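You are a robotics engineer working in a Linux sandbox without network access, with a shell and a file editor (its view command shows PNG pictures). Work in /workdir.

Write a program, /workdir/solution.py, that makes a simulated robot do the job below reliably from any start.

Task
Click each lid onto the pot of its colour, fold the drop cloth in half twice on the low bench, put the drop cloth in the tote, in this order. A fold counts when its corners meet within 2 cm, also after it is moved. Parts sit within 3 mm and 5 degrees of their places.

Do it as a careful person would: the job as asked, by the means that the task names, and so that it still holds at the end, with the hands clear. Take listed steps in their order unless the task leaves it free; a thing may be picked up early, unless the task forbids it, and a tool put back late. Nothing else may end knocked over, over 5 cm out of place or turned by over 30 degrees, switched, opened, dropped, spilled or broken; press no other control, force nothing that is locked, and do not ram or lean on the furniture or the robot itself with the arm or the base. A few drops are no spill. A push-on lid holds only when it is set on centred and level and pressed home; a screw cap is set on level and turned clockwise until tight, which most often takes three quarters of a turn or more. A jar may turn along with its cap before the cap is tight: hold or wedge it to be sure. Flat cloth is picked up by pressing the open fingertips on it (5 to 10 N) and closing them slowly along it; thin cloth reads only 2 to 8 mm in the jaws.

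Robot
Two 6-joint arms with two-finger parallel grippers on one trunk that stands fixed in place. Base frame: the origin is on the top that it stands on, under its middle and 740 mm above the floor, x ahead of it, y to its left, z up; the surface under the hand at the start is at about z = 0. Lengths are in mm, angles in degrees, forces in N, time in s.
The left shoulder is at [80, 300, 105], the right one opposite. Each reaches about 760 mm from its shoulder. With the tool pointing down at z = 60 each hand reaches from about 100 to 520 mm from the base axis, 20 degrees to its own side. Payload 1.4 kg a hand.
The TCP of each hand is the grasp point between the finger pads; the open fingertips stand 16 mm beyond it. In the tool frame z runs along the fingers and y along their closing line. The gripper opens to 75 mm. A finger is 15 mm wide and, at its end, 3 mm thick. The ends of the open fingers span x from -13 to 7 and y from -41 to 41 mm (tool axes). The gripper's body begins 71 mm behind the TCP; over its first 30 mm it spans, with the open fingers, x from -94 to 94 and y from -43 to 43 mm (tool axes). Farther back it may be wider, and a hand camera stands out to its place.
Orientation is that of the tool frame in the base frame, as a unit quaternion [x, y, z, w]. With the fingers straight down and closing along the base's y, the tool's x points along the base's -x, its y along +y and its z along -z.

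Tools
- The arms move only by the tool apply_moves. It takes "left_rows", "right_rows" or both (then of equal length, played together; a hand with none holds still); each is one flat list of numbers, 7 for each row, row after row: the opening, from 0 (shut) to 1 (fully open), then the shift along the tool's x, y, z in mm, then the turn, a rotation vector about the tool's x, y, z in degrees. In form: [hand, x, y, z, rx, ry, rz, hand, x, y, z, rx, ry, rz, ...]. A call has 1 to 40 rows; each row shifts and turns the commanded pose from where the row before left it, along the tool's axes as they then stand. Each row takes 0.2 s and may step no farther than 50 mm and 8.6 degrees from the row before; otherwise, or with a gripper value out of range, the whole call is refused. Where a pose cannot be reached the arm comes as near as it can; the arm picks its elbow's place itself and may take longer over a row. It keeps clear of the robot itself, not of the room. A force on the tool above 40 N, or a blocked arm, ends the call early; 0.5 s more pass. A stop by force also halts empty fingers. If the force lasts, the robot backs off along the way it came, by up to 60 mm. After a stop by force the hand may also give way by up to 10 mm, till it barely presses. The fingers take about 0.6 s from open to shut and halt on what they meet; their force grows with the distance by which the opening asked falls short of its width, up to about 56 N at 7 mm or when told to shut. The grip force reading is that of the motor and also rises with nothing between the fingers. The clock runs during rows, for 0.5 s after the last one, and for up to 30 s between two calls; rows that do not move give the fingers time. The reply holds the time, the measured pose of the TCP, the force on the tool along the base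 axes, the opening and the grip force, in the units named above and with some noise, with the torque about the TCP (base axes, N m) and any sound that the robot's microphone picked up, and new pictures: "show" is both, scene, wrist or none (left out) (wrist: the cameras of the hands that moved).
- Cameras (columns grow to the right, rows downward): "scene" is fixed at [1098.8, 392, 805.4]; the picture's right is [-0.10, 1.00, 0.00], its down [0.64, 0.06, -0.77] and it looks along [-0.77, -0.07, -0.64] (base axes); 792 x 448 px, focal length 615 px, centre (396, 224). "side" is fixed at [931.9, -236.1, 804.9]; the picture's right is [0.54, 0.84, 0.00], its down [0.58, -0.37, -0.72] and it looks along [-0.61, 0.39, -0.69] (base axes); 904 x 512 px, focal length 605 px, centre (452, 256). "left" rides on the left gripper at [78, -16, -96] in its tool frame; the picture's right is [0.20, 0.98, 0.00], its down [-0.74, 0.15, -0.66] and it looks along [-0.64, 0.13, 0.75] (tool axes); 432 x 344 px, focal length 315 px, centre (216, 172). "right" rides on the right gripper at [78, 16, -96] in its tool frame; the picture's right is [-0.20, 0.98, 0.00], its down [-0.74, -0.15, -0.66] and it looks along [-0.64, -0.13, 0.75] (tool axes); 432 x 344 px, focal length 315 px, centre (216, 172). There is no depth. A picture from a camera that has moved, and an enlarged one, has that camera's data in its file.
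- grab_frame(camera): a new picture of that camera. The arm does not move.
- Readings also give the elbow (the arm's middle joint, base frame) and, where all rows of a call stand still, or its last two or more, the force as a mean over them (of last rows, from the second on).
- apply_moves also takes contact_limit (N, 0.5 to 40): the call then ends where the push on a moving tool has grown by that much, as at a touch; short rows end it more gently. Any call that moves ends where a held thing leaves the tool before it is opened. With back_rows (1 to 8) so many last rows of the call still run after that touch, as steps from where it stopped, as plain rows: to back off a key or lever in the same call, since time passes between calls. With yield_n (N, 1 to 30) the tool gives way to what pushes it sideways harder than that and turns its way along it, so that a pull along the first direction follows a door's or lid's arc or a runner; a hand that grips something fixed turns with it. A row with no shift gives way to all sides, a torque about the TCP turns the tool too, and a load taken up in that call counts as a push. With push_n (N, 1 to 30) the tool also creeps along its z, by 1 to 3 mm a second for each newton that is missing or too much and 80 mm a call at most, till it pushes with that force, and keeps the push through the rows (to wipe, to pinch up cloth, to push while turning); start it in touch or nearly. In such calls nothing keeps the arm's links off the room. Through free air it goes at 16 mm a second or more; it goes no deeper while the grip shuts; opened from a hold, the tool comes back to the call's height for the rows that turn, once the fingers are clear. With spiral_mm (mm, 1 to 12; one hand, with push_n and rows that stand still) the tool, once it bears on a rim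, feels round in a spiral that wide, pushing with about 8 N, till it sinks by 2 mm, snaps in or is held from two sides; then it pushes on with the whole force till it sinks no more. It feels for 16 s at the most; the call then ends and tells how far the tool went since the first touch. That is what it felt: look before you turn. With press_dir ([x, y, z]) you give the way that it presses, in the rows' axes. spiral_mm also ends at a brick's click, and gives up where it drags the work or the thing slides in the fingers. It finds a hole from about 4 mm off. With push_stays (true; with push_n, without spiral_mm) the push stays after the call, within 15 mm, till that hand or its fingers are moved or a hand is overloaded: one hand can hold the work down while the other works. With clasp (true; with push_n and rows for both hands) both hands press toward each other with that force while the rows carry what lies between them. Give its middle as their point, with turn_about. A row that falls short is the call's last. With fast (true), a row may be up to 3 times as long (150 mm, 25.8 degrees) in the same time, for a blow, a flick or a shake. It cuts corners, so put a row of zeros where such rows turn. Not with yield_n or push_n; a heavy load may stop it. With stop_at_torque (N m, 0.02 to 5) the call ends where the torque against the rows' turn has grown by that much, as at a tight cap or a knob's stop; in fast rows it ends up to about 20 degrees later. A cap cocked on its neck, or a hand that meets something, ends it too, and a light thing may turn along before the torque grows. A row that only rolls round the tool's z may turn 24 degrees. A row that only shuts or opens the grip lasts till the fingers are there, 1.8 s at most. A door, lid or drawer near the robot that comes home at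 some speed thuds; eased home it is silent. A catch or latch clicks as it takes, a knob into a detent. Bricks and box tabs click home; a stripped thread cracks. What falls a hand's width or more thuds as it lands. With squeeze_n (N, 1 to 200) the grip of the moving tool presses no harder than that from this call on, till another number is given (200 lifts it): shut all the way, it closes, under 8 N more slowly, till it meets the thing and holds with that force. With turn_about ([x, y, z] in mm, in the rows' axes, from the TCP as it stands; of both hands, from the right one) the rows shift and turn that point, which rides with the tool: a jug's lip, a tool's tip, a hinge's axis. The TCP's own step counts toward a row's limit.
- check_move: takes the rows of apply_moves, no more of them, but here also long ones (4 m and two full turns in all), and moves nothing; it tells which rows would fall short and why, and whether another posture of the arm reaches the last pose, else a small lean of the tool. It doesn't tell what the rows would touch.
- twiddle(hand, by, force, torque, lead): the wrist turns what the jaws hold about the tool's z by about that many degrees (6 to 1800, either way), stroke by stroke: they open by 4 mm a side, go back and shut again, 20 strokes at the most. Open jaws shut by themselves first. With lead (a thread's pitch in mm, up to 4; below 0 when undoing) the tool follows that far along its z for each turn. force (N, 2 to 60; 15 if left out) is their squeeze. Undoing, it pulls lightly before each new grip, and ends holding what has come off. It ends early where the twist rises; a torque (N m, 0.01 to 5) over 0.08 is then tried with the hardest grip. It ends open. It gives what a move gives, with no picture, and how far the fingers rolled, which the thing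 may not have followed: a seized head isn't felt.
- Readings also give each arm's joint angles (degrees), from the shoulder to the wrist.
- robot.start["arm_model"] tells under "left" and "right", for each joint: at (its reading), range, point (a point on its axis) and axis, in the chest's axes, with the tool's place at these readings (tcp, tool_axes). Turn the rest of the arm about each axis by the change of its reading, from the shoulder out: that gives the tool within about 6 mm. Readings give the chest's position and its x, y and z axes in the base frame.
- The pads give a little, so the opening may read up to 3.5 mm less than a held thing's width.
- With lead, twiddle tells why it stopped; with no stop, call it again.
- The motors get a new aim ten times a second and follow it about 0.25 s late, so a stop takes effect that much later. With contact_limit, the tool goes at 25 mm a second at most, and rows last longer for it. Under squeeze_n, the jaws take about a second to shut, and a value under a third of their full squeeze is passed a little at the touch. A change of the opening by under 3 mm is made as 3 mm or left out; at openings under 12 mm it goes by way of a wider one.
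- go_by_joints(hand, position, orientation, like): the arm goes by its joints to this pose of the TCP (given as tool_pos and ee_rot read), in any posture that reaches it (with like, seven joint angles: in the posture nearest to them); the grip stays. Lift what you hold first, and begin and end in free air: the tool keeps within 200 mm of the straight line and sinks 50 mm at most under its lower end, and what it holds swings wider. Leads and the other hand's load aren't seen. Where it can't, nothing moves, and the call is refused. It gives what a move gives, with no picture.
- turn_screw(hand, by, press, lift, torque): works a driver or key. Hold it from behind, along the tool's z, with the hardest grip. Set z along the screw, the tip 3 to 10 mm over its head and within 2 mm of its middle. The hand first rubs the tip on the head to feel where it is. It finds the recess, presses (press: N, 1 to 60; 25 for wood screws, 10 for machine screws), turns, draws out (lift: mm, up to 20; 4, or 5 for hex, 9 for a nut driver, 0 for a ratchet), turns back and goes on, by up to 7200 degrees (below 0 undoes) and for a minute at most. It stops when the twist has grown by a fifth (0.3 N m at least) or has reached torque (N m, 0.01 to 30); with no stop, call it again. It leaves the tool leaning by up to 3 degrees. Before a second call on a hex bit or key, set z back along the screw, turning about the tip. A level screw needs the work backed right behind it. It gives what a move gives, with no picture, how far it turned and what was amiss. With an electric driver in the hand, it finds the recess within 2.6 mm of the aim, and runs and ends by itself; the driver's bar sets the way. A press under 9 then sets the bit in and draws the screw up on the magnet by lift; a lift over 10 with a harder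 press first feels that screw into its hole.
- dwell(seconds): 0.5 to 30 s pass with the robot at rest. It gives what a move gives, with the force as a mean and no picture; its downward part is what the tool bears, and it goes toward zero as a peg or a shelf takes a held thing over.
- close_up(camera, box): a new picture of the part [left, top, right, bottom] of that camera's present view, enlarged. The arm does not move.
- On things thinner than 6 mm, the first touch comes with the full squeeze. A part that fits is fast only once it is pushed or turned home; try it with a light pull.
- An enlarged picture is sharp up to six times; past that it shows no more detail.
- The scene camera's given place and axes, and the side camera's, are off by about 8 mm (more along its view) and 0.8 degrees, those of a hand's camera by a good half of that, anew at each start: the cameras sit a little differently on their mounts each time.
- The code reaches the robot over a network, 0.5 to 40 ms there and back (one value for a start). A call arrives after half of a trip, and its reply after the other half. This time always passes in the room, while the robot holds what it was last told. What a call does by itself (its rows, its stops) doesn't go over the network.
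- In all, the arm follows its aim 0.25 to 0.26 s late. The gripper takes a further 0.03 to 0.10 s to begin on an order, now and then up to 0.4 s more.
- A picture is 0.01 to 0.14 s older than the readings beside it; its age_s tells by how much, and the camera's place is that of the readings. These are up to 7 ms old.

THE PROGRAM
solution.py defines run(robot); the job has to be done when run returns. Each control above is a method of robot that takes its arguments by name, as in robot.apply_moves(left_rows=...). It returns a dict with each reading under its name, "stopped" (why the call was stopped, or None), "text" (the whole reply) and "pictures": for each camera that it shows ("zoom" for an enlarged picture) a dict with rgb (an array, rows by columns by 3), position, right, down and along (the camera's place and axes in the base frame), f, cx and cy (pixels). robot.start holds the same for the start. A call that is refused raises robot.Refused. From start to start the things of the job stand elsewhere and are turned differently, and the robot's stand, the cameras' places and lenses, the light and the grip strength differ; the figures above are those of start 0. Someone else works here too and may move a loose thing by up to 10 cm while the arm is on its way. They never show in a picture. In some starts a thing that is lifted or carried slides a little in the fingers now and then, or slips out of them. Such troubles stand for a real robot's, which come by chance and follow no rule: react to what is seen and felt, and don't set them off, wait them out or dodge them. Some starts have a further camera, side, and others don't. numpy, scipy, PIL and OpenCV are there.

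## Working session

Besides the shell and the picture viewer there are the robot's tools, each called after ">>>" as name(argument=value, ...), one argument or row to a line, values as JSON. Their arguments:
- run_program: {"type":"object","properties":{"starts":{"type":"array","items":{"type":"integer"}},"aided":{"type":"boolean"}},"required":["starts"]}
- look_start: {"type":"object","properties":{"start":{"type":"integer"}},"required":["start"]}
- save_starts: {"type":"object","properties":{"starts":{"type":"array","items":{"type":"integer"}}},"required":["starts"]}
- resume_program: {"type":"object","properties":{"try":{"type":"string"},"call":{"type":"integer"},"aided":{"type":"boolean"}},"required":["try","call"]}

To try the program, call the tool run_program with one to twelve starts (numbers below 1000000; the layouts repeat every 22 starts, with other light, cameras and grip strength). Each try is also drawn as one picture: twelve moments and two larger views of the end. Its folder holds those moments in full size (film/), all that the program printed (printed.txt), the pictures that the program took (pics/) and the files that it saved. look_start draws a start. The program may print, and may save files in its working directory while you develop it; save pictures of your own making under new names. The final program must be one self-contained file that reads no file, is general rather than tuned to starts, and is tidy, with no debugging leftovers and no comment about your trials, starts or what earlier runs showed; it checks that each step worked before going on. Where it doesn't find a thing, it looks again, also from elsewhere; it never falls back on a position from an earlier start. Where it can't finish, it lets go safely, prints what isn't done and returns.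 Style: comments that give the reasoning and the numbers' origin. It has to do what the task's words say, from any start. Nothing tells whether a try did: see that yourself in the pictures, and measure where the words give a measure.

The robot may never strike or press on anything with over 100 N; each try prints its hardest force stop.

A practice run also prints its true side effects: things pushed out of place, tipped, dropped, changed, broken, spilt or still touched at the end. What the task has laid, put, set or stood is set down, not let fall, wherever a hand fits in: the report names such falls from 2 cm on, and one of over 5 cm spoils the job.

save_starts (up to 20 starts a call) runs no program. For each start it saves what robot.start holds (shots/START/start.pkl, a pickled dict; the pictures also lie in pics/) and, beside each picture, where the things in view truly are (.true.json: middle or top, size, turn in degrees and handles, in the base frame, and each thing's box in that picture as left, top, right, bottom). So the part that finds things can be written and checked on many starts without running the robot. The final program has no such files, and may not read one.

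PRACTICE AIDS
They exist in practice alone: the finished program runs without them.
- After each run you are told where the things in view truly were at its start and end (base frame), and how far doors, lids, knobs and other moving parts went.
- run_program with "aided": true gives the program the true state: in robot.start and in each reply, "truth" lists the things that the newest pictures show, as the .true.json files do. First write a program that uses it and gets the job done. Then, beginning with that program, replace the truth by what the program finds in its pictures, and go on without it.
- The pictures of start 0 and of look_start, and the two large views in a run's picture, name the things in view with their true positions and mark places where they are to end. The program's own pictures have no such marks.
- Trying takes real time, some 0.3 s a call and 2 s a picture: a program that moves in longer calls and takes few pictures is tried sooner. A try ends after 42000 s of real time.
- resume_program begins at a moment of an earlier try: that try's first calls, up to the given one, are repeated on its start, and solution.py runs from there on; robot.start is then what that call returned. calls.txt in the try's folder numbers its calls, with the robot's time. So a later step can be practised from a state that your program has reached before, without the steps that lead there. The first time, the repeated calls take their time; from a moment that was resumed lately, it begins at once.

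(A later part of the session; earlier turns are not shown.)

View /workdir/view/a.png

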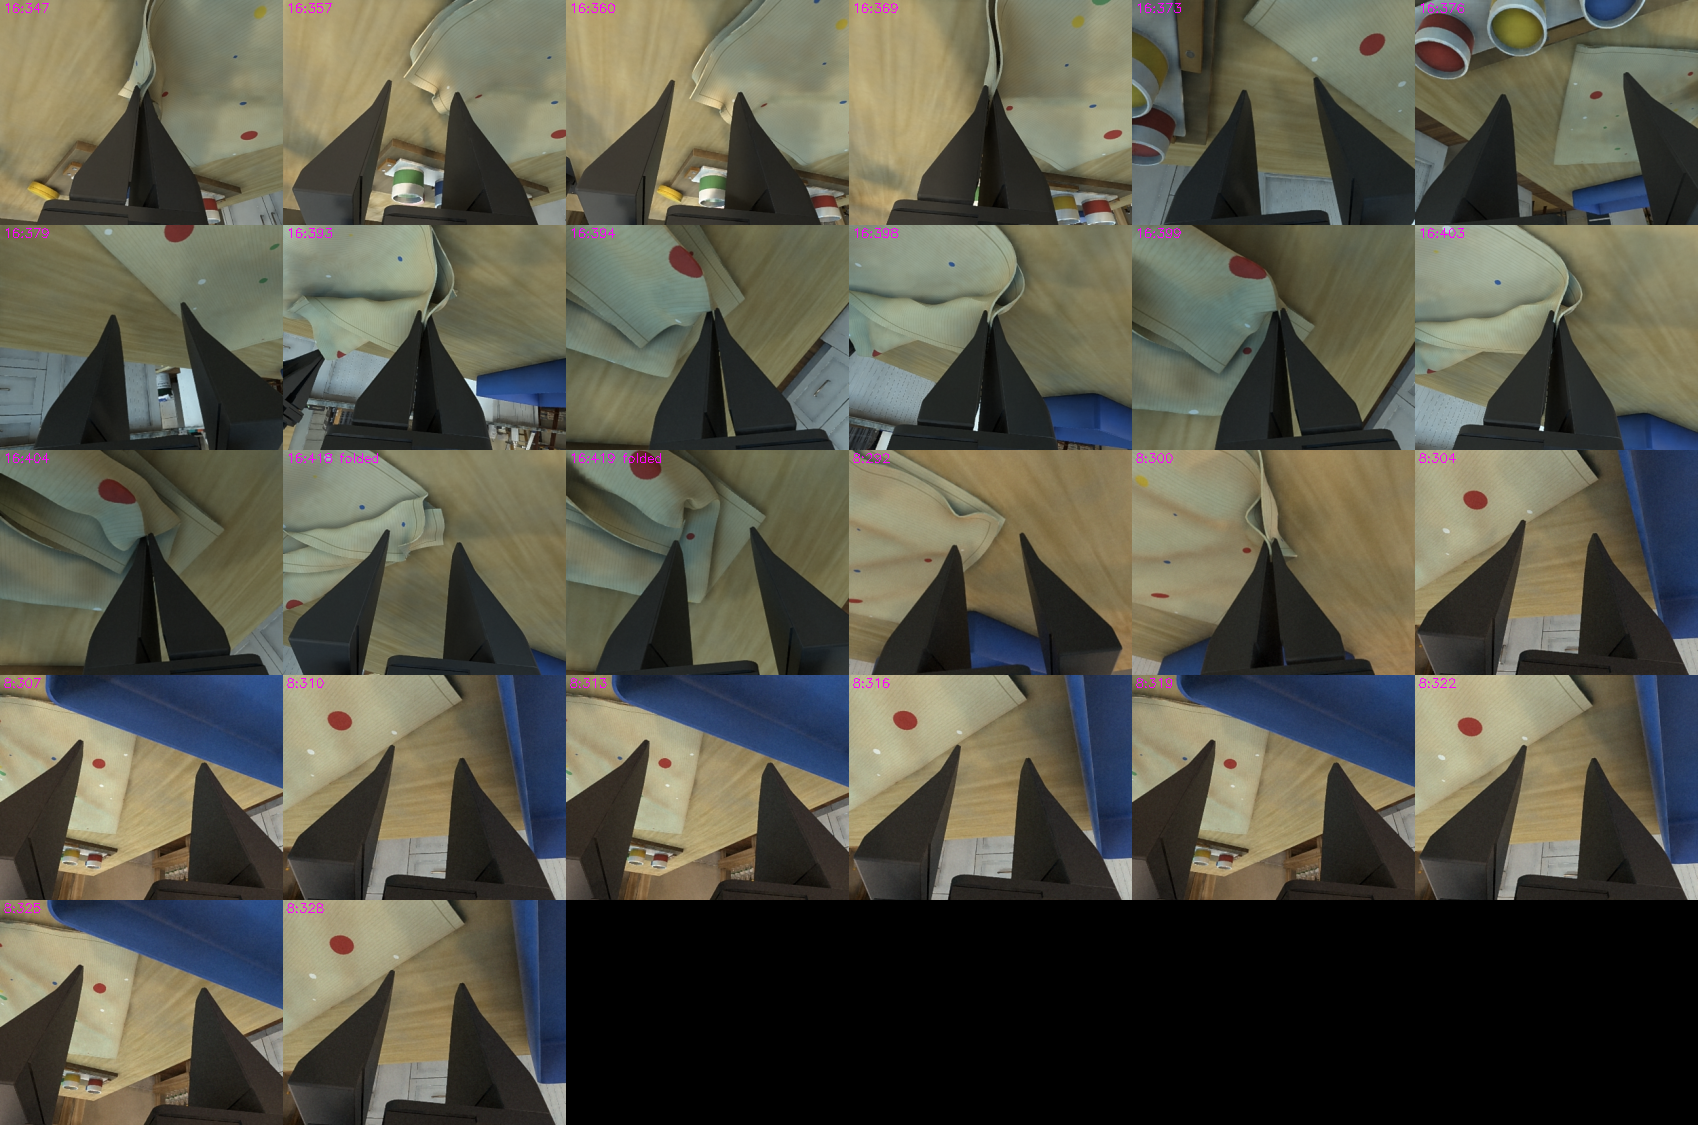

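```bash
cd /workdir && cp -r src bak/src_082 && cat dev/kept.py dev/cn.py dev/cm.py dev/cv.py | head -120; sed -n 1,140p src/c_sight.py
```

```text
import sys,glob,pickle,numpy as np,cv2
sys.path.insert(0,'/workdir/dev')
import lib
from cam import sheet
np.set_printoptions(precision=1,suppress=True,linewidth=170)
def shots(pat):
    out=[]
    for f in sorted(glob.glob('/workdir/runs/'+pat+'*/kept.pkl')):
        h=open(f,'rb')
        while True:
            try: d=pickle.load(h)
            except EOFError: break
            s=lib.Shot.__new__(lib.Shot);s.__dict__.update(d);s.size=np.array(s.rgb.shape[1::-1])
            s.hidden=np.unpackbits(d['hidden'])[:s.size.prod()].reshape(s.rgb.shape[:2]);s.name=f.split('/')[-2].replace('_start','/')+':%d'%s.call
            out.append(s)
    return out
def label(im,t): cv2.putText(im,t,(3,12),0,.42,(255,0,255),1);return im
"""candidates with strips of darkness and labels"""
from kept import *
from lib import *
lib.note=lambda *a:None
out=[]
for run in sys.argv[1:]:
    for s in shots(run):
        if s.name.split(':')[0]!=run.replace('_start','/') or not s.hand or s.corners is None or s.tag: continue
        r=s.ray(s.size*[.5,.28])
        if r[2]>-0.5: continue
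        c=s.place-r*s.place[2]/r[2];d=norm(c-s.place)
        ch=Chart(s,at_height(c,0),80 if d<210 else 170,lambda p:100+0*p[...,0],0.75 if d<210 else 1.25)
        blue=s.sample(s.scores['blue'],ch.places)>0.3;ch.seen&=~(cv2.dilate(blue.astype(np.uint8),np.ones((7,7)))>0);ch.cloth*=ch.seen
        for k in ch.corners(c,60 if d<210 else 150,0,np.pi):
            strips=[]
            for side in (-1,1):
                ahead,o=k.edge(side);insets=np.arange(1,18.1,.5)
                P=k.place+np.arange(10,48,1.5)[:,None,None]*ahead-insets[:,None]*o
                apart=max(2.,2.2*s.mm_per_pixel(k.place))*o
                m,*sd=(ch.at(ch.light,P+j*apart) for j in (0,-1,1))
                strips.append((np.minimum(*sd)-m,ch.at(ch.seen,P).min(1)>.9))
            T=np.array(s.corners,float);T2=s.place+(T-s.place)*(s.place[2]-1)/np.maximum(s.place[2]-T[:,2:],1)
            e=norm(T2-k.place);j=e.argmin()
            g=square_round(k.place,50,1.,1.);im=np.dstack([s.sample(s.rgb[...,q].astype(np.float32),g).reshape(101,101) for q in range(3)]).astype(np.uint8)
            out.append(dict(name=s.name,d=d,k=k,strips=strips,err=e[j],z=T[j,2],j=j,im=im))
    print(run,len(out),flush=True)
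pickle.dump(out,open('cn_%s.pkl'%sys.argv[1],'wb'))
from kept import *
from lib import *
from scipy.ndimage import maximum_filter1d
C=[c for f in glob.glob('cn_*.pkl') for c in pickle.load(open(f,'rb'))]
ins=np.arange(1,18.1,.5)
def dp(D,seen,lo=5,hi=14,cap=.03,a=2,b=25,floor=-.02):
    D=D[a:b][seen[a:b]][:,(ins>=lo)&(ins<=hi)]
    if len(D)<6: return 0
    s=0*D[0]
    for r in np.clip(D,floor,cap): s=r+maximum_filter1d(s,3)
    return s.max()/max(len(D),12)
pos=np.array([c['err']<24 and c['z']<22 for c in C]);neg=np.array([c['err']>35 for c in C]);close=np.array([c['d']<210 for c in C])
ang=np.array([c['k'].angle/DEG for c in C]);st=np.array([c['k'].straight for c in C]);old=np.array([c['k'].flat for c in C]);lik=np.array([c['k'].likely for c in C])
def rep(t,m): print('%-40s'%t,'close',(m&pos&close).sum(),(m&neg&close).sum(),'far',(m&pos&~close).sum(),(m&neg&~close).sum())
if __name__=='__main__':
  rep('all',pos|neg);rep('old',old);rep('likely',lik)
  for kw in (dict(),dict(lo=3,hi=16),dict(cap=.02),dict(b=18),dict(lo=3,hi=16,b=18,cap=.02),dict(cap=.05)):
    h=np.array([[dp(*s,**kw) for s in c['strips']] for c in C]).min(1)
    for th in (.008,.011,.014,.017):
        rep('%s %.3f'%(kw,th),(h>th)&(ang>55)&(ang<118))
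  h=np.array([[dp(*s,lo=3,hi=16) for s in c['strips']] for c in C]).min(1)
  m=(h>.014)&(ang>55)&(ang<118)
  ims=[]
  for t,sel in (('+',m&pos&~old),('X',m&neg),('miss',~m&pos&(abs(ang-90)<20)&(st>.5))):
    for i in np.flatnonzero(sel)[:64]:
        c=C[i];im=c['im'].copy();cv2.putText(im,'%s %.1f %d %.1f'%(t,h[i]*100,ang[i],st[i]),(1,10),0,.33,(255,0,255),1);ims.append(im)
    ims+=[im*0]*(-len(ims)%16)
  sheet(ims,16,'/workdir/view/a.png')
from kept import *
from lib import *
ev=pickle.load(open('cd.pkl','rb'))
a,b=int(sys.argv[1]),int(sys.argv[2])
ims=[]
for n,e in list(enumerate(ev))[a:b]:
    s=e['shots'][0]
    ch=Chart(s,at_height(e['c'],0),110,lambda p:100+0*p[...,0],1.0)
    lib.note=lambda *a:None
    cs=ch.corners(e['c'],35,0,np.pi)
    im=np.dstack([s.sample(s.rgb[...,k].astype(np.float32),square_round(at_height(e['c'],0),70,140/168,1.0)).reshape(170,170) for k in range(3)]).astype(np.uint8).copy()
    st='-' if not cs else 'FLAT' if cs[0].flat else 'lik' if cs[0].likely else 'no'
    label(im,'%d %s c%d'%(n,s.name[4:],e['j']));cv2.putText(im,'%s z%d d%d'%(st,e['c'][2],norm(e['c']-s.place)),(3,163),0,.42,(0,120,0) if st=='FLAT' else (255,0,0),1)
    ims.append(im)
sheet(ims,10,'/workdir/view/a.png');print(len(ev))


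# ----------------------------------------------------------------------------
# Seeing the coloured things: outlines are matched in pictures, and one least
# squares fit settles the things' places and the errors of cameras and arms.
# ----------------------------------------------------------------------------

# Hue, its spread and the least saturation. Yellow is narrow: bare wood lies next to it.
HUES = {"red": (358, 22, 0.40), "yellow": (52, 11, 0.55),
        "green": (135, 40, 0.28), "blue": (220, 22, 0.42)}
RING = along(np.linspace(0, 2 * np.pi, 48, endpoint=False))


def colour_scores(rgb):
    hsv = cv2.cvtColor(cv2.GaussianBlur(rgb.astype(np.float32) / 255, (0, 0), 0.7),
                       cv2.COLOR_RGB2HSV)
    lit = np.clip(hsv[..., 2] / 0.08 - 1, 0, 1)
    return {name: (np.clip(2 - 1.3 * np.abs((hsv[..., 0] - hue + 180) % 360 - 180) / spread, 0, 1)
                   * np.clip((hsv[..., 1] - saturation) / 0.25 + 0.5, 0, 1) * lit)
            for name, (hue, spread, saturation) in HUES.items()}


def colour_tints(rgb):
    """How far each pixel leans to each colour, above what bare wood shows. Unlike the
    scores, this still steps at an outline under glare or in deep shade."""
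    r, g, b = np.moveaxis(cv2.GaussianBlur(rgb.astype(np.float32), (0, 0), 0.7), 2, 0)
    total = r + g + b + 50
    return {"red": np.maximum((r - g - 0.5 * np.maximum(g - b, 0)) / total, -0.03),
            "yellow": np.maximum((np.minimum(r, g) - b) / total, 0.07),
            "green": np.maximum((g - np.maximum(r, b)) / total, -0.01),
            "blue": np.maximum((b - np.maximum(r, g)) / total, 0.0)}


def shifts(directions):
    """Twists (speed at the origin, turn; one a column) of shifts along these rows."""
    return np.vstack([directions.T, 0 * directions.T])


def turns(axes, points):
    """Twists of turns about axes through points."""
    return np.vstack([np.cross(points, axes).T, axes.T])


class Shot(View):
    """A view that knows where the arms hide things."""

    def __init__(self, picture):
        super().__init__(picture)
        self.hidden = np.zeros(self.rgb.shape[:2], np.uint8)

    @cached_property
    def scores(self):
        return colour_scores(self.rgb)

    @cached_property
    def tints(self):
        return {colour: tint + 0.04 * self.scores[colour]
                for colour, tint in colour_tints(self.rgb).items()}

    def hide(self, centres, radii, parts):
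        depth = (centres - self.place) @ self.axes[2]
        rim = RING[::4] @ self.axes
        for part in parts:
            part = part[depth[part] > 15]
            if len(part):
                pixels = self.pixel(centres[part, None] + radii[part, None, None] * rim)
                pixels = np.clip(pixels, -9000, 9000).reshape(-1, 2).astype(np.int32)
                cv2.fillConvexPoly(self.hidden, cv2.convexHull(pixels), 1)

    def sees(self, points):
        return self.shows(points) & (self.sample(self.hidden, points) == 0)


class FixedShot(Shot):
    def __init__(self, picture, errors, arms):
        super().__init__(picture)
        self.errors = errors
        self.update()
        for arm in arms:
            centres, radii = arm.bulk(arm.q)
            self.hide(centres, radii + 12, ARM_PARTS)

    def update(self):
        (place, axes), error = self.told, self.errors.value
        self.place = place + error[:3] @ axes
        self.axes = axes @ from_rotvec(error[3:] @ axes).T
        self.twists = {self.errors: np.hstack([shifts(axes), turns(axes, self.place)])}


class HandShot(Shot):
    # What the joints are off in one picture, beyond the arm's error model.
    PLAY = np.array([0.15, 0.06, 0.06, 0.08, 0.08, 0.08]) * DEG

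    def __init__(self, picture, arm, other):
        super().__init__(picture)
        self.arm, self.reading, self.slack = arm, arm.reading.copy(), arm.slack
        self.opening = arm.opening
        self.play = Unknown(self.PLAY)
        place, tool = arm.forward(arm.reading)
        self.mount = (self.told[0] + arm.drift - place) @ tool, self.told[1] @ tool
        self.update()
        centres, radii = arm.bulk(arm.q, arm.opening)
        self.hide(centres, radii + arm.blur, ARM_PARTS[-2:])
        centres, radii = other.bulk(other.q)
        self.hide(centres, radii + 12, ARM_PARTS)

    def update(self):
        errors = self.arm.errors
        self.q = self.arm.true_angles(self.reading) - [self.slack, 0, 0, 0, 0, 0] + self.play.value
        points, axes, self.tool = self.arm.chain(self.q)
        self.tcp = points[6]
        self.place = self.tcp + self.tool @ (self.mount[0] + errors.value[12:15])
        self.axes = self.mount[1] @ (self.tool @ from_rotvec(errors.value[15:18])).T
        joints = turns(axes, points[:6])
        self.twists = {self.play: joints, errors: np.hstack(
            [joints - shifts(self.arm.lever.T), joints * (self.reading - USUAL_POSTURE),
             shifts(self.tool.T), turns(self.tool.T, self.place), shifts(np.eye(3))])}


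class Body:
    """A thing of one colour. Its pose is the middle of its foot and a rotation vector."""

    def __init__(self, colour, place, give, yaw=0.0):
        self.colour, self.yaw = colour, yaw
        self.pose = Unknown(give, np.r_[place, 0, 0, 0])

    @property
    def place(self):
        return self.pose.value[:3]

    @property
    def axes(self):
        return from_rotvec(self.pose.value[3:]) @ turn(2, self.yaw)

    @property
    def twists(self):
        return {self.pose: np.hstack([shifts(np.eye(3)), turns(np.eye(3), self.place)])}

    def hides(self, points, eye):
        """Whether the thing, taken as an upright cylinder, is in the way to the eye."""
```

```bash
cd /workdir && PYTHONPATH=. python3 - <<'E'
from sub import *
between('g_chart.py','    def corner_fits(self','    def corners(self','''    def corner_fits(self, places, headings, length=40):
        """How well right angles at these places, facing these ways, part cloth from wood. An
        edge counts as far as both its sides are in view; 12 mm of it give a fit of 0.7."""
        fits = []
        for way in headings:
            sides = []
            for side in (-1, 1):
                ahead, out = Corner(UP, way).edge(side)
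                edge = places[:, None] + np.arange(7, length, 4)[:, None] * ahead
                inner, outer = edge - 3.5 * out, edge + 4 * out
                seen = self.at(self.seen, inner) * self.at(self.seen, outer)
                steps = (self.at(self.cloth, inner) - self.at(self.cloth, outer)) * seen
                beyond = places[:, None] + np.arange(-9, 4, 4)[:, None] * ahead + 4 * out
                sides.append(steps.sum(1) / (seen.sum(1) + 1.2) - 0.3 * self.at(self.cloth, beyond).mean(1))
            fits.append(np.minimum(*sides))
        return np.array(fits)

    def stack(self, expected, reach):
        """The outline's corner where several layers lie on each other, or None."""
        places = square_round(expected.place, reach, max(1.5, reach / 35), 1.0)
        headings = expected.inward + np.arange(-21, 22, 3) * DEG
        fits = self.corner_fits(places, headings, 56)
        way, k = np.nonzero(fits > fits.max() - 0.06)
        close = norm(places[k] - places[fits.max(0).argmax()]) < 12
        corner = Corner(places[k[close]].mean(0), headings[way[close]].mean())
        note('stack', fits.max(), corner, 'expected', expected.place)
        return corner if fits.max() > 0.5 else None

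''')
E
python3 build.py exp/_x.py; cd dev; cat > st.py <<'E'
"""st.py RUN [from to]: redo the stack fits of a run and draw them"""
from kept import *
from pl import state
from lib import *
import re
ims=[];last=[None]
lib.note=lambda *a:last.__setitem__(0,a)
for run in sys.argv[1].split(','):
    m=state(run,lib.Stower,'once');S={s.call:s for s in shots(run) if s.hand}
    for l in open('/workdir/runs/%s/notes.txt'%run):
        g=re.match(r'(\d+): stack (\S+) Corner\(\[(.*?)\] in (\S+) .*expected \[(.*?)\]',l)
        if not g or int(g[1]) not in S or len(sys.argv)>2 and not int(sys.argv[2])<=int(g[1])<=int(sys.argv[3]): continue
        s=S[int(g[1])];e=Corner(np.array(g[5].split(),float),float(g[4])*DEG);old=np.array(g[3].split(),float)
        ch=Chart(s,at_height(e.place,0),90,m.room,1.)
        c=ch.stack(e,45);fit,c=last[0][1:3]
        im=np.dstack([s.sample(s.rgb[...,k].astype(np.float32),ch.places) for k in range(3)])
        im[~ch.seen]*=[1,.5,.5];im[...,2]+=60*ch.cloth;im=np.clip(im,0,255).astype(np.uint8).copy()
        px=lambda p:tuple(int(v) for v in (p[:2]-ch.places[0,0,:2])[::-1])
        cv2.circle(im,px(old),3,(255,255,0),1)
        for sd in (-1,1): cv2.line(im,px(c.place),px(c.place+30*c.edge(sd)[0]),(0,255,0) if fit>.5 else (255,0,0),1)
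        ims.append(label(im,'%s %s>%.2f'%(s.name[4:],g[2][1:],fit)))
print(len(ims));sheet(ims[:72],9,'/workdir/view/a.png')
E
python3 st.py 080_start16,080_start8,079_start2
```

```text
37
```

View /workdir/view/a.png

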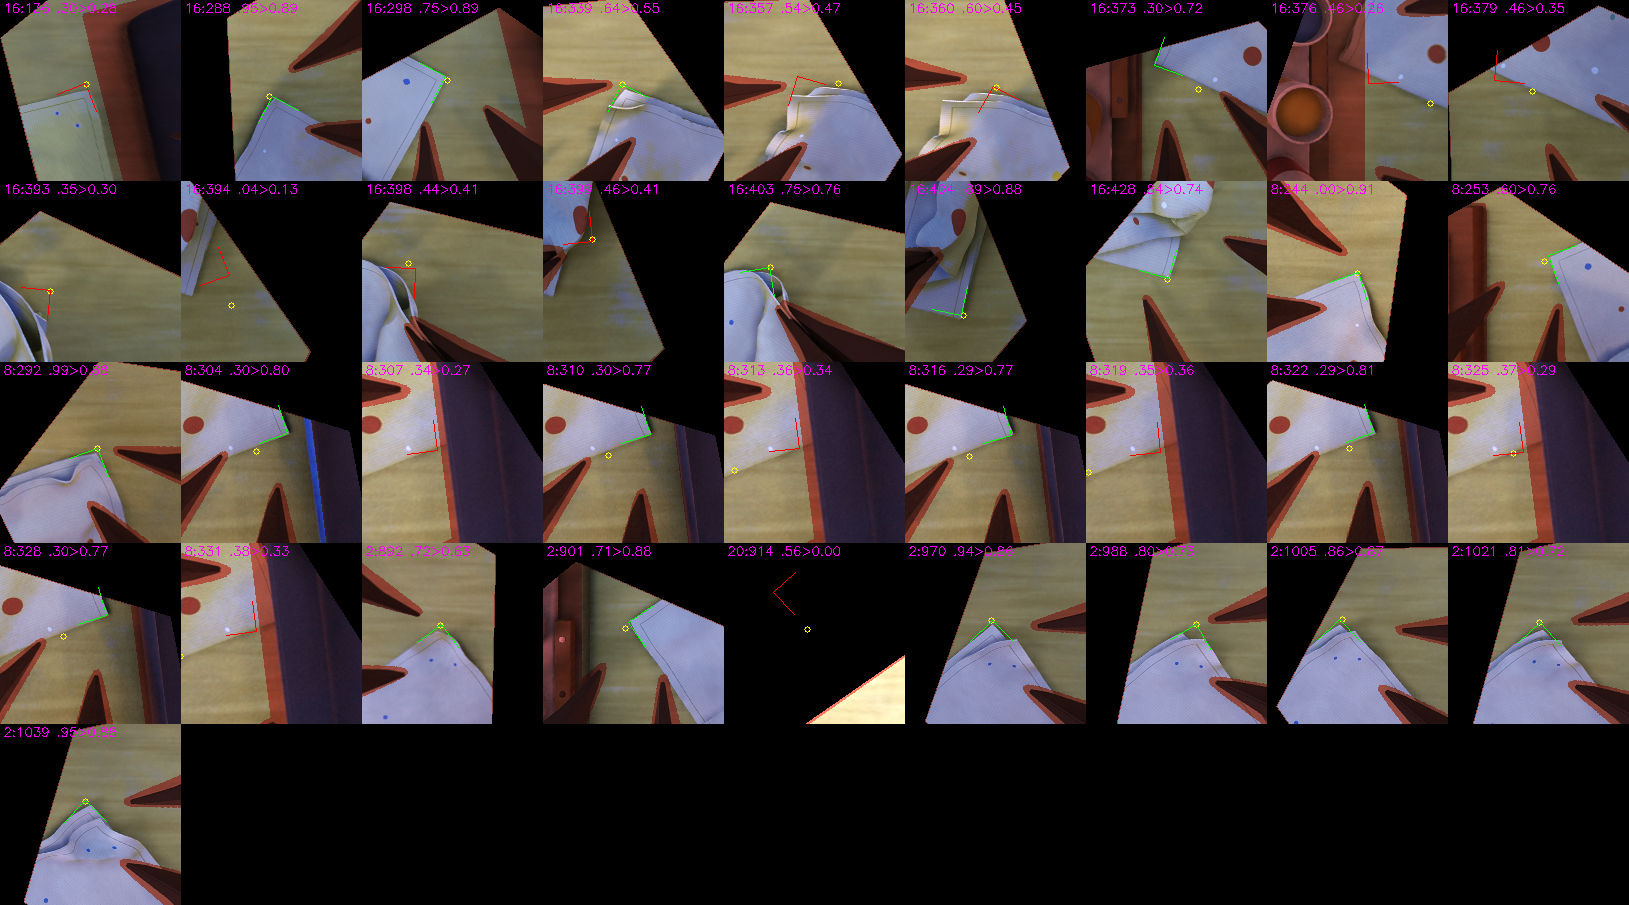

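```bash
cd /workdir && PYTHONPATH=. python3 - <<'E'
from sub import *
import re
sub('f_hands.py',"np.arange(-20, 56, 5 if single else 10))","np.arange(-20, 46, 5 if single else 10))")
sub('h_spread.py',"LONG, SHORT = 480.0, 330.0  # the cloth's sides\n","LENGTH, WIDTH = 500.0, 350.0  # the cloth's sides\nLONG, SHORT = LENGTH - 20, WIDTH - 20  # what is left of them between two pinches\n")
s=open('src/i_fold.py').read()
s=s.replace("HALF_LONG = LONG / 2 - 4","HALF_LONG = LENGTH / 2 - 4")
s=s.replace("self.strain_at_corner(arm, frames, SHORT, nip","self.strain_at_corner(arm, frames, WIDTH, nip").replace("self.fence(arm, frames, SHORT - 20)","self.fence(arm, frames, SHORT)")
s=s.replace("np.linspace(0, SHORT, 4)","np.linspace(0, WIDTH, 4)").replace("-10, LONG / 4, LONG / 2)]","-10, LENGTH / 4, LENGTH / 2)]")
s=s.replace("(self.near, SHORT - 22))","(self.near, WIDTH - 22))").replace("self.double_over(frame, SHORT,","self.double_over(frame, WIDTH,")
open('src/i_fold.py','w').write(s)
s=open('src/j_stow.py').read()
s=s.replace("-SHORT / 2","-WIDTH / 2");open('src/j_stow.py','w').write(s)
sub('f_hands.py',"        cost += shortfall(arm.room_in_joints(q) / DEG, 12, 4)\n\n        def go():","        cost += shortfall(arm.room_in_joints(q) / DEG, 12, 4)\n        # Pots and tote, 62 mm high, should not stand in the line of sight.\n        cost += shortfall(self.room(target + 62 * sight / sight[:, 2:]), 45, -np.inf) / 6\n\n        def go():")
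between('i_fold.py','    def left_behind','    def take_stack','''    def left_behind(self, arm, corner):
        """Raises a pinch, inward so that it draws at nothing, and looks whether a lower layer
        still lies there."""
        inward = along(corner.inward)
        self.carry({arm: [arm.tip + 30 * UP + 45 * inward]}, speed=80)
        chart = self.chart(self.hand_shot(arm), corner.place, 70, 1.0)
        offsets, eye = chart.places - corner.place, chart.shot.place
        wedge = offsets @ inward > np.abs(offsets @ np.cross(UP, inward)) - 8
        # The held tips stick out of the jaws by up to 25 mm. Lines of sight beyond that are clear.
        passing = chart.places + (eye - chart.places) * arm.tip[2] / eye[2]
        wedge &= (passing - arm.tip) @ inward < -28
        note('behind', chart.cloth[wedge].sum(), 'of', chart.seen[wedge].sum())
        return chart.cloth[wedge].sum() > 100

''')
sub('i_fold.py','    def fold_once(self):','''    def pat(self, corners):
        """A pinch leaves its corner curled up. The hands stroke it outward and down."""
        def move(speed, *stops):
            self.carry({arm: [c.place + inset * along(c.inward) + up * UP for inset, up in stops]
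                        for arm, c in corners.items()}, speed=speed, rest=1)

        self.set_jaws({arm: 14 for arm in corners}, 2)
        move(90, (46, 40), (44, 19))
        move(40, (20, 10), (14, 3))
        for arm in corners:
            rest = arm.aim
            self.bear(arm, -6 * UP, rest)
            note('pat', arm.name, (arm.tip - corners[arm].place) @ turn(2, corners[arm].inward), self.reply[arm.name + '_force'])
            self.bear(arm, 0 * UP, rest, 2)
        move(90, (12, 20), (12, 45))
        self.set_jaws({arm: 45 for arm in corners})

    def fold_once(self):''')
sub('i_fold.py',"""        for arm, corner in lower.items():
            top = self.chart(self.hand_shot(arm), corner.place, 100, 0.75).top_corner(corner)
            note('gap', arm.name, 'top at', top, 'lower', corner.place)
""","""        self.pat(lower)
        see(self, 'patted')
        for arm in self.arms:
            keep(self, self.hand_shot(arm), 'patted')
""")
sub('i_fold.py',"""        see(self, 'folded')
        save(self, 'twice', lower=lower)""","""        see(self, 'folded')
        self.pat({near: lower[near]})
        see(self, 'patted')
        keep(self, self.hand_shot(near), 'patted')
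        save(self, 'twice', lower=lower)""")
E
cat <<'E' | sh mk.sh
def main(robot):
    m=load(robot,'061_start4',Stower,'once');m.take(robot.start)
    m.pat(m.lower);see(m,'patted')
    for a in m.arms: keep(m,m.hand_shot(a),'patted')
    m.carry({a:[at_height(a.tip,110)] for a in m.arms})
    m.fold_again(m.lower)
E
cd dev; sed -n 1,30p pl10.py
```

```text
from lay import *
lib.note=lambda *a:None
out={}
S=900;k=0.62
ims=[]
for n in range(22):
    m=layout(n);far,near=m.far,m.near
    f=m.plan_fold();side=m.side_of(f);out[n]=(f.origin,f.yaw,f.side)
    im=np.full((560,420,3),255,np.uint8)
    px=lambda p:(int(210+ -0*p[0]+(p[0]-330)*.42),int(330-p[1]*.38))
    def poly(P,c,t=1): cv2.polylines(im,[np.array([px(p) for p in P])],True,c,t)
    b=m.board;poly([b+[sx*155,sy*85,0] for sx,sy in((1,1),(1,-1),(-1,-1),(-1,1))],(0,0,0))
    t=m.tote;poly([t.place+t.axes@[sx*155,sy*120,0] for sx,sy in((1,1),(1,-1),(-1,-1),(-1,1))],(0,0,255),2)
    Q=[side(200,240),side(200,0),side(35,0),side(35,240)]
    poly(Q,(0,160,0),2);cv2.circle(im,px(Q[0]),5,(255,0,0),-1)
    poly([f(0,0),f(0,330),f(240,330),f(240,0)],(180,180,180))
    for a in m.arms: cv2.circle(im,px(a.base),25,(0,0,0))
    cv2.line(im,px([b[0]+235,-900]),px([b[0]+235,900]),(0,0,0))
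    cv2.putText(im,str(n),(5,20),0,.7,(255,0,255),2);ims.append(im[:, 60:380])
    print(n,'V',Q[0][:2],'yaw %.0f'%(side.yaw/DEG),'tote',t.place[:2],'%.0f'%(heading(t.axes[:,0])/DEG),flush=True)
pickle.dump(out,open('folds.pkl','wb'))
ims+= [ims[0]*0]*2
from PIL import Image
Image.fromarray(np.vstack([np.hstack(ims[i:i+8]) for i in (0,8,16)])).resize((1920,1260)).save('/workdir/view/a.png')
```

>>> resume_program(
  try="061_start4",
  call=659,
  aided=true,
)

```text
start 4: the program ran to its end; ended at 1160 s after 80 calls; force stops 0; side effects: none; picture: runs/083_start4/film.png
truly, at the start (base frame, mm): pot lid middle [443.0, -173.0, 19.0], turned 68.0 degrees; pot lid middle [553.0, -191.0, 19.0], turned 103.0 degrees; pot lid middle [295.0, -189.0, 19.0], turned 90.0 degrees; pot lid middle [365.0, -215.0, 19.0], turned -74.0 degrees; drop cloth middle [460.0, 177.0, 26.0], its own corners [[374.0, 268.0, 1.0], [449.0, 180.0, 1.0], [391.0, 42.0, 1.0], [525.0, 179.0, 1.0]], 17% lying open; low bench top [250.0, 230.0, 0.0], turned 90.0 degrees; tote top [398.0, 597.0, 4.0], turned 105.0 degrees; paint pot board middle [415.0, -135.0, 9.0], turned 90.0 degrees; paint pot strip middle [415.0, -99.0, 33.0], turned 90.0 degrees; tote middle [398.0, 597.0, 30.0], turned 105.0 degrees
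truly, at the end (base frame, mm): pot lid middle [443.0, -173.0, 19.0], turned 68.0 degrees; pot lid middle [553.0, -191.0, 19.0], turned 103.0 degrees; pot lid middle [295.0, -189.0, 19.0], turned 90.0 degrees; pot lid middle [365.0, -215.0, 19.0], turned -74.0 degrees; drop cloth middle [346.0, 177.0, 4.0], its own corners [[300.0, 312.0, 2.0], [293.0, 316.0, 6.0], [294.0, 308.0, 8.0], [303.0, 313.0, 1.0]], 26% lying open; low bench top [250.0, 230.0, 0.0], turned 90.0 degrees; tote top [398.0, 597.0, 4.0], turned 105.0 degrees; paint pot strip middle [415.0, -99.0, 33.0], turned 90.0 degrees; paint pot board middle [415.0, -135.0, 9.0], turned 90.0 degrees; tote middle [398.0, 597.0, 30.0], turned 105.0 degrees
saved twice after own call 80
```

```bash
cd /workdir; grep -v carry runs/083_start4/notes.txt | sed -E "s/, /,/g" | cut -c1-200; cd dev; python3 ks.py 083_start4 ' H' 6
```

```text
4: pat right [22.  -2.4  7.4] [1.9,1.4,6.2]
6: pat left [16.  -1.3 -1.8] [0.7,-0.4,6.0]
11: ## patted t=1074 [[389,416,6],[220,110,6],[215,109,3],[391,417,1]] sides [349   5 354   5] []
18: stack 0.92 Corner([213.4 105.7] in 15 angle 90 straight 0.00 hems [0. 0.]) expected [217.3 112.7   1. ]
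18: pinch left Corner([213.4 105.7] in 15 angle 90 straight 0.00 hems [0. 0.]) yaw -75.18 lean 10.00
21: pressed [-1.1  3.   0.7] [-0.5,0.9,12.8] level 3.81
23: shut [4.2 4.6 1.3] 2.40 54.90
25: behind 0.052727047 of 1270
29: stack 0.82 Corner([409.5 -21.3] in 106 angle 90 straight 0.00 hems [0. 0.]) expected [430.  -10.9   1. ]
29: pinch right Corner([409.5 -21.3] in 106 angle 90 straight 0.00 hems [0. 0.]) yaw 14.82 lean 10.00
33: pressed [0.6 0.7 2.3] [-0.7,-0.8,6.3] level 4.61
35: shut [0.8 4.1 4.5] 1.70 59.00
37: ## side 233 t=1113 [[380,398,6],[266,127,57],[269,122,44],[382,400,1]] sides [298  14 303   5] [('l',2,11,2.4,'r'),('r',2,192,1.7,'r')]
37: turn (array([373.8,-33.9,192.2]),array([216.4, 68.1,192.2]),0.25) gap 32.55 [array([12.,12.,24.]),array([24.,30.,24.])]
40: ## dragged t=1117 [[290,288,6],[213,74,216],[217,68,204],[292,290,1]] sides [309  14 310   5] [('l',2,11,2.4,'r'),('r',2,185,1.7,'r')]
40: turn (array([411.9, 24.8,115. ]),array([254.5,126.8,115. ]),0.55) gap 24.50 [array([12.]),array([36.])]
41: turn (array([439.1, 66.8, 62. ]),array([281.7,168.8, 62. ]),0.85) gap 34.80 [array([12.]),array([24.])]
43: stack 0.80 Corner([290.  294.8] in 283 angle 90 straight 0.00 hems [0. 0.]) expected [316.7 265.2   1. ]
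44: stack 0.34 Corner([477.6 123.7] in 175 angle 90 straight 0.00 hems [0. 0.]) expected [512.8 138.2   1. ]
46: ## creep t=1124 [[288,286,6],[274,168,85],[284,168,73],[290,288,1]] sides [142  15 140   5] [('l',2,13,2.4,'r'),('r',2,182,1.7,'r')]
46: turn (array([428.7,121.5, 38. ]),array([271.2,223.5, 38. ]),1) gap 29.56 [array([24.]),array([6.])]
48: stack 0.88 Corner([290.2 301.6] in 280 angle 90 straight 0.00 hems [0. 0.]) expected [290.  294.8   1. ]
49: stack 0.89 Corner([498.4 172.8] in 194 angle 90 straight 0.00 hems [0. 0.]) expected [486.  167.8   1. ]
51: ## creep t=1128 [[290,294,6],[272,224,65],[278,225,51],[292,296,1]] sides [93 15 87  5] [('l',2,15,2.4,'r'),('r',2,182,1.7,'r')]
51: turn (array([445.9,144.2, 28. ]),array([288.4,246.2, 28. ]),1) gap 32.77 [array([24.]),array([12.])]
53: stack 0.87 Corner([292.7 303.3] in 278 angle 90 straight 0.00 hems [0. 0.]) expected [296.3 300.7   1. ]
54: stack 0.91 Corner([499.9 170.6] in 193 angle 90 straight 0.00 hems [0. 0.]) expected [492.3 173.7   1. ]
56: ## creep t=1132 [[294,298,6],[291,251,53],[297,250,39],[296,300,1]] sides [66 15 62  5] [('l',2,15,2.4,'r'),('r',2,183,1.7,'r')]
56: turn (array([462.7,162.8, 15. ]),array([295.9,279.5, 15. ]),1) gap 33.91 [array([24.]),array([12.])]
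58: placed left [ 1.7  0.7 -0.4] yaw off 94.22 level -12.12
61: placed right [2.4 3.2 1.9] yaw off 101.61 level 20.17
63: ## placed t=1140 [[301,310,4],[302,285,38],[308,283,24],[304,312,1]] sides [42 15 37  4] [('l',2,15,2.4,'r'),('r',2,196,1.7,'r')]
70: ## folded t=1150 [[300,311,3],[293,315,11],[296,305,12],[303,313,1]] sides [11 10 15  4] []
74: pat left [17.1 -1.8  2.8] [0.3,-0.6,8.4]
79: ## patted t=1159 [[300,312,2],[293,316,6],[294,308,8],[303,313,1]] sides [ 9  8 12  3] []
14
```

View /workdir/view/a.png

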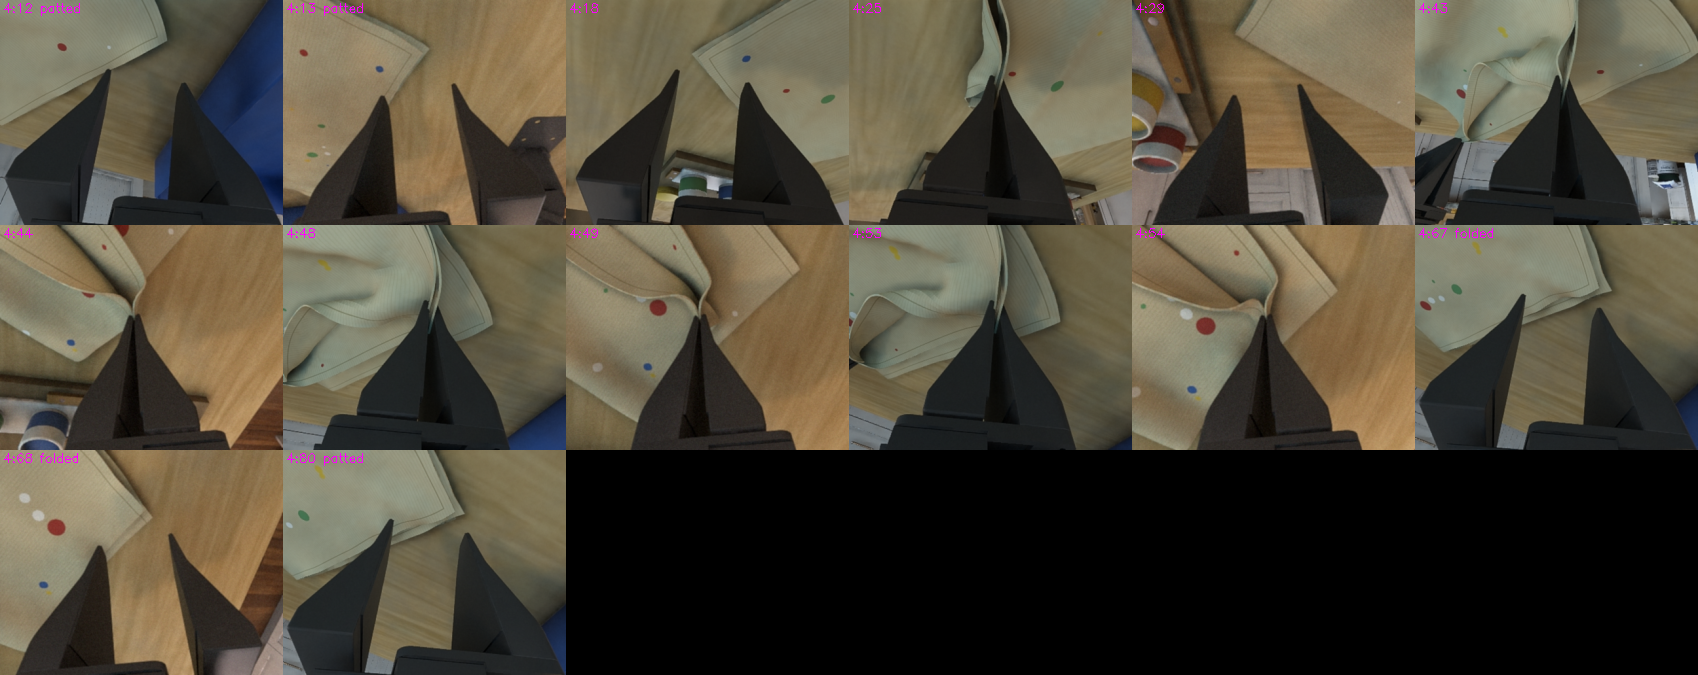

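```bash
cd /workdir && grep -hE ": lower " runs/080_start*/notes.txt runs/079_start{2,16,8,0,17}/notes.txt | sed -E "s/Corner//g" | cut -c1-150 | awk '{print}' | head -70; cat dev/hc.py
```

```text
279: lower left [398.2 383.3   1. ] [([400.7 379.9] in -74 angle 92 straight 1.00 hems [3. 3.])]
280: lower right [233.2  97.5   1. ] [([223.1  73.6] in 16 angle 85 straight 0.96 hems [3. 3.])]
318: lower left [354.  353.6   1. ] [([355.3 345.8] in -64 angle 96 straight 0.93 hems [3. 3.])]
319: lower right [219.8  37.5   1. ] [([224.4  26.9] in 21 angle 96 straight 0.64 hems [3. 3.])]
478: lower left [382.  389.2   1. ] []
479: lower right [242.6  90.1   1. ] [([230.   63.6] in 21 angle 91 straight 1.00 hems [3. 3.])]
481: lower left [382.  389.2   1. ] []
482: lower right [242.6  90.1   1. ] [([230.7  63.8] in 21 angle 91 straight 1.00 hems [3. 3.])]
484: lower left [382.  389.2   1. ] []
485: lower right [242.6  90.1   1. ] [([232.   63.3] in 22 angle 92 straight 0.79 hems [3. 3.])]
497: lower left [383.7 385.    1. ] []
498: lower right [240.1  87.9   1. ] [([230.8  64.1] in 21 angle 90 straight 1.00 hems [3. 3.])]
500: lower left [383.7 385.    1. ] []
501: lower right [240.1  87.9   1. ] [([231.1  65.5] in 21 angle 91 straight 1.00 hems [3. 3.])]
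503: lower left [383.7 385.    1. ] []
504: lower right [240.1  87.9   1. ] [([233.3  63.9] in 22 angle 89 straight 0.71 hems [3. 3.])]
516: lower left [381.7 391.2   1. ] []
517: lower right [235.3  95.4   1. ] [([221.8  82. ] in 19 angle 92 straight 0.96 hems [3. 3.])]
519: lower left [381.7 391.2   1. ] []
520: lower right [235.3  95.4   1. ] [([222.3  83.3] in 18 angle 92 straight 0.96 hems [3. 3.])]
522: lower left [381.7 391.2   1. ] []
523: lower right [235.3  95.4   1. ] [([224.4  82.3] in 18 angle 93 straight 1.00 hems [3. 3.])]
535: lower left [374.  382.2   1. ] []
536: lower right [248.6  77.    1. ] [([241.   48.8] in 24 angle 92 straight 0.93 hems [3. 3.])]
538: lower left [374.  382.2   1. ] []
539: lower right [248.6  77.    1. ] [([241.9  49.6] in 24 angle 91 straight 1.00 hems [3. 3.])]
541: lower left [374.  382.2   1. ] []
542: lower right [248.6  77.    1. ] []
554: lower left [402.5 410.5   1. ] []
555: lower right [245.9 120.    1. ] [([232.8  96. ] in 18 angle 89 straight 0.89 hems [3. 3.])]
557: lower left [402.5 410.5   1. ] []
558: lower right [245.9 120.    1. ] [([233.4  97.9] in 18 angle 91 straight 0.89 hems [3. 3.])]
560: lower left [402.5 410.5   1. ] []
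561: lower right [245.9 120.    1. ] [([234.3  95.4] in 19 angle 88 straight 0.86 hems [3. 3.])]
573: lower left [389.  391.3   1. ] []
574: lower right [242.7  95.5   1. ] [([232.2  68.9] in 21 angle 89 straight 0.96 hems [3. 3.])]
576: lower left [389.  391.3   1. ] []
577: lower right [242.7  95.5   1. ] [([233.2  69.9] in 20 angle 91 straight 0.96 hems [3. 3.])]
579: lower left [389.  391.3   1. ] []
580: lower right [242.7  95.5   1. ] []
232: lower left [243.8 -49.2   1. ] [([234.3 -16.6] in -21 angle 94 straight 0.71 hems [3. 3.])]
233: lower right [ 372.7 -353.     1. ] []
235: lower left [243.8 -49.2   1. ] []
236: lower right [ 372.7 -353.     1. ] [([ 373.6 -346.3] in 68 angle 93 straight 1.00 hems [3. 3.])]
273: lower left [234.4 -62.6   1. ] [([228.1 -49.2] in -22 angle 92 straight 0.86 hems [3. 3.])]
274: lower right [ 349.  -391.7    1. ] [([ 346.5 -383.2] in 65 angle 88 straight 0.93 hems [3. 3.])]
820: lower left [269.8 -94.3   1. ] []
821: lower right [ 433.2 -381.1    1. ] [([ 442.2 -359.7] in 80 angle 94 straight 0.96 hems [10.4 12.6])]
823: lower left [269.8 -94.3   1. ] []
824: lower right [ 433.2 -381.1    1. ] [([ 438.6 -361.7] in 78 angle 95 straight 0.96 hems [8.2 9.8])]
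826: lower left [269.8 -94.3   1. ] []
827: lower right [ 433.2 -381.1    1. ] [([ 433.9 -363. ] in 77 angle 96 straight 0.96 hems [4.6 9. ])]
839: lower left [255.7 -64.7   1. ] []
840: lower right [ 435.4 -341.5    1. ] []
842: lower left [255.7 -64.7   1. ] []
843: lower right [ 435.4 -341.5    1. ] [([ 465.8 -349. ] in 83 angle 92 straight 1.00 hems [12.6  9.1])]
845: lower left [255.7 -64.7   1. ] []
846: lower right [ 435.4 -341.5    1. ] [([ 464.4 -348.6] in 82 angle 93 straight 1.00 hems [11.8  7.7])]
858: lower left [267.1 -59.5   1. ] []
859: lower right [ 452.2 -332.8    1. ] []
861: lower left [267.1 -59.5   1. ] []
862: lower right [ 452.2 -332.8    1. ] [([ 477.6 -342.3] in 82 angle 93 straight 1.00 hems [12.6  9.8])]
864: lower left [267.1 -59.5   1. ] []
865: lower right [ 452.2 -332.8    1. ] [([ 468.3 -346. ] in 81 angle 93 straight 1.00 hems [11.9  9.1])]
877: lower left [255.7 -65.9   1. ] []
878: lower right [ 428.1 -347.2    1. ] []
880: lower left [255.7 -65.9   1. ] []
881: lower right [ 428.1 -347.2    1. ] [([ 455.2 -360.5] in 80 angle 92 straight 1.00 hems [12.9  9.9])]
883: lower left [255.7 -65.9   1. ] [([257.5 -65.8] in -14 angle 104 straight 0.64 hems [1.3 6.2])]
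884: lower right [ 428.1 -347.2    1. ] [([ 450.6 -362. ] in 79 angle 92 straight 1.00 hems [12.5  9.3])]
"""hc.py RUN regex corner(s): crops of the fixed shots round true corners"""
from kept import *
import re
ims=[];W=int(sys.argv[4]) if len(sys.argv)>4 else 170
for s in shots(sys.argv[1]):
    t='%s %s %s'%(s.name,s.tag,'H' if s.hand else 'F')
    if not re.search(sys.argv[2],t) or s.corners is None: continue
    for j in map(int,sys.argv[3]):
        c=np.array(s.corners[j],float)
        if not s.sees(c[None])[0]: continue
        u=s.pixel(c);k=W/130*s.mm_per_pixel(c)
        im=cv2.warpAffine(s.rgb,np.array([[k,0,W/2-k*u[0]],[0,k,W/2-k*u[1]]]),(W,W),flags=cv2.INTER_CUBIC)
        cv2.circle(im,(W//2,W//2),2,(255,0,0),-1)
        ims.append(label(im,'%s c%d z%d'%(t[4:-2],j,c[2])))
print(len(ims));sheet(ims[:60],1700//W,'/workdir/view/a.png')
```

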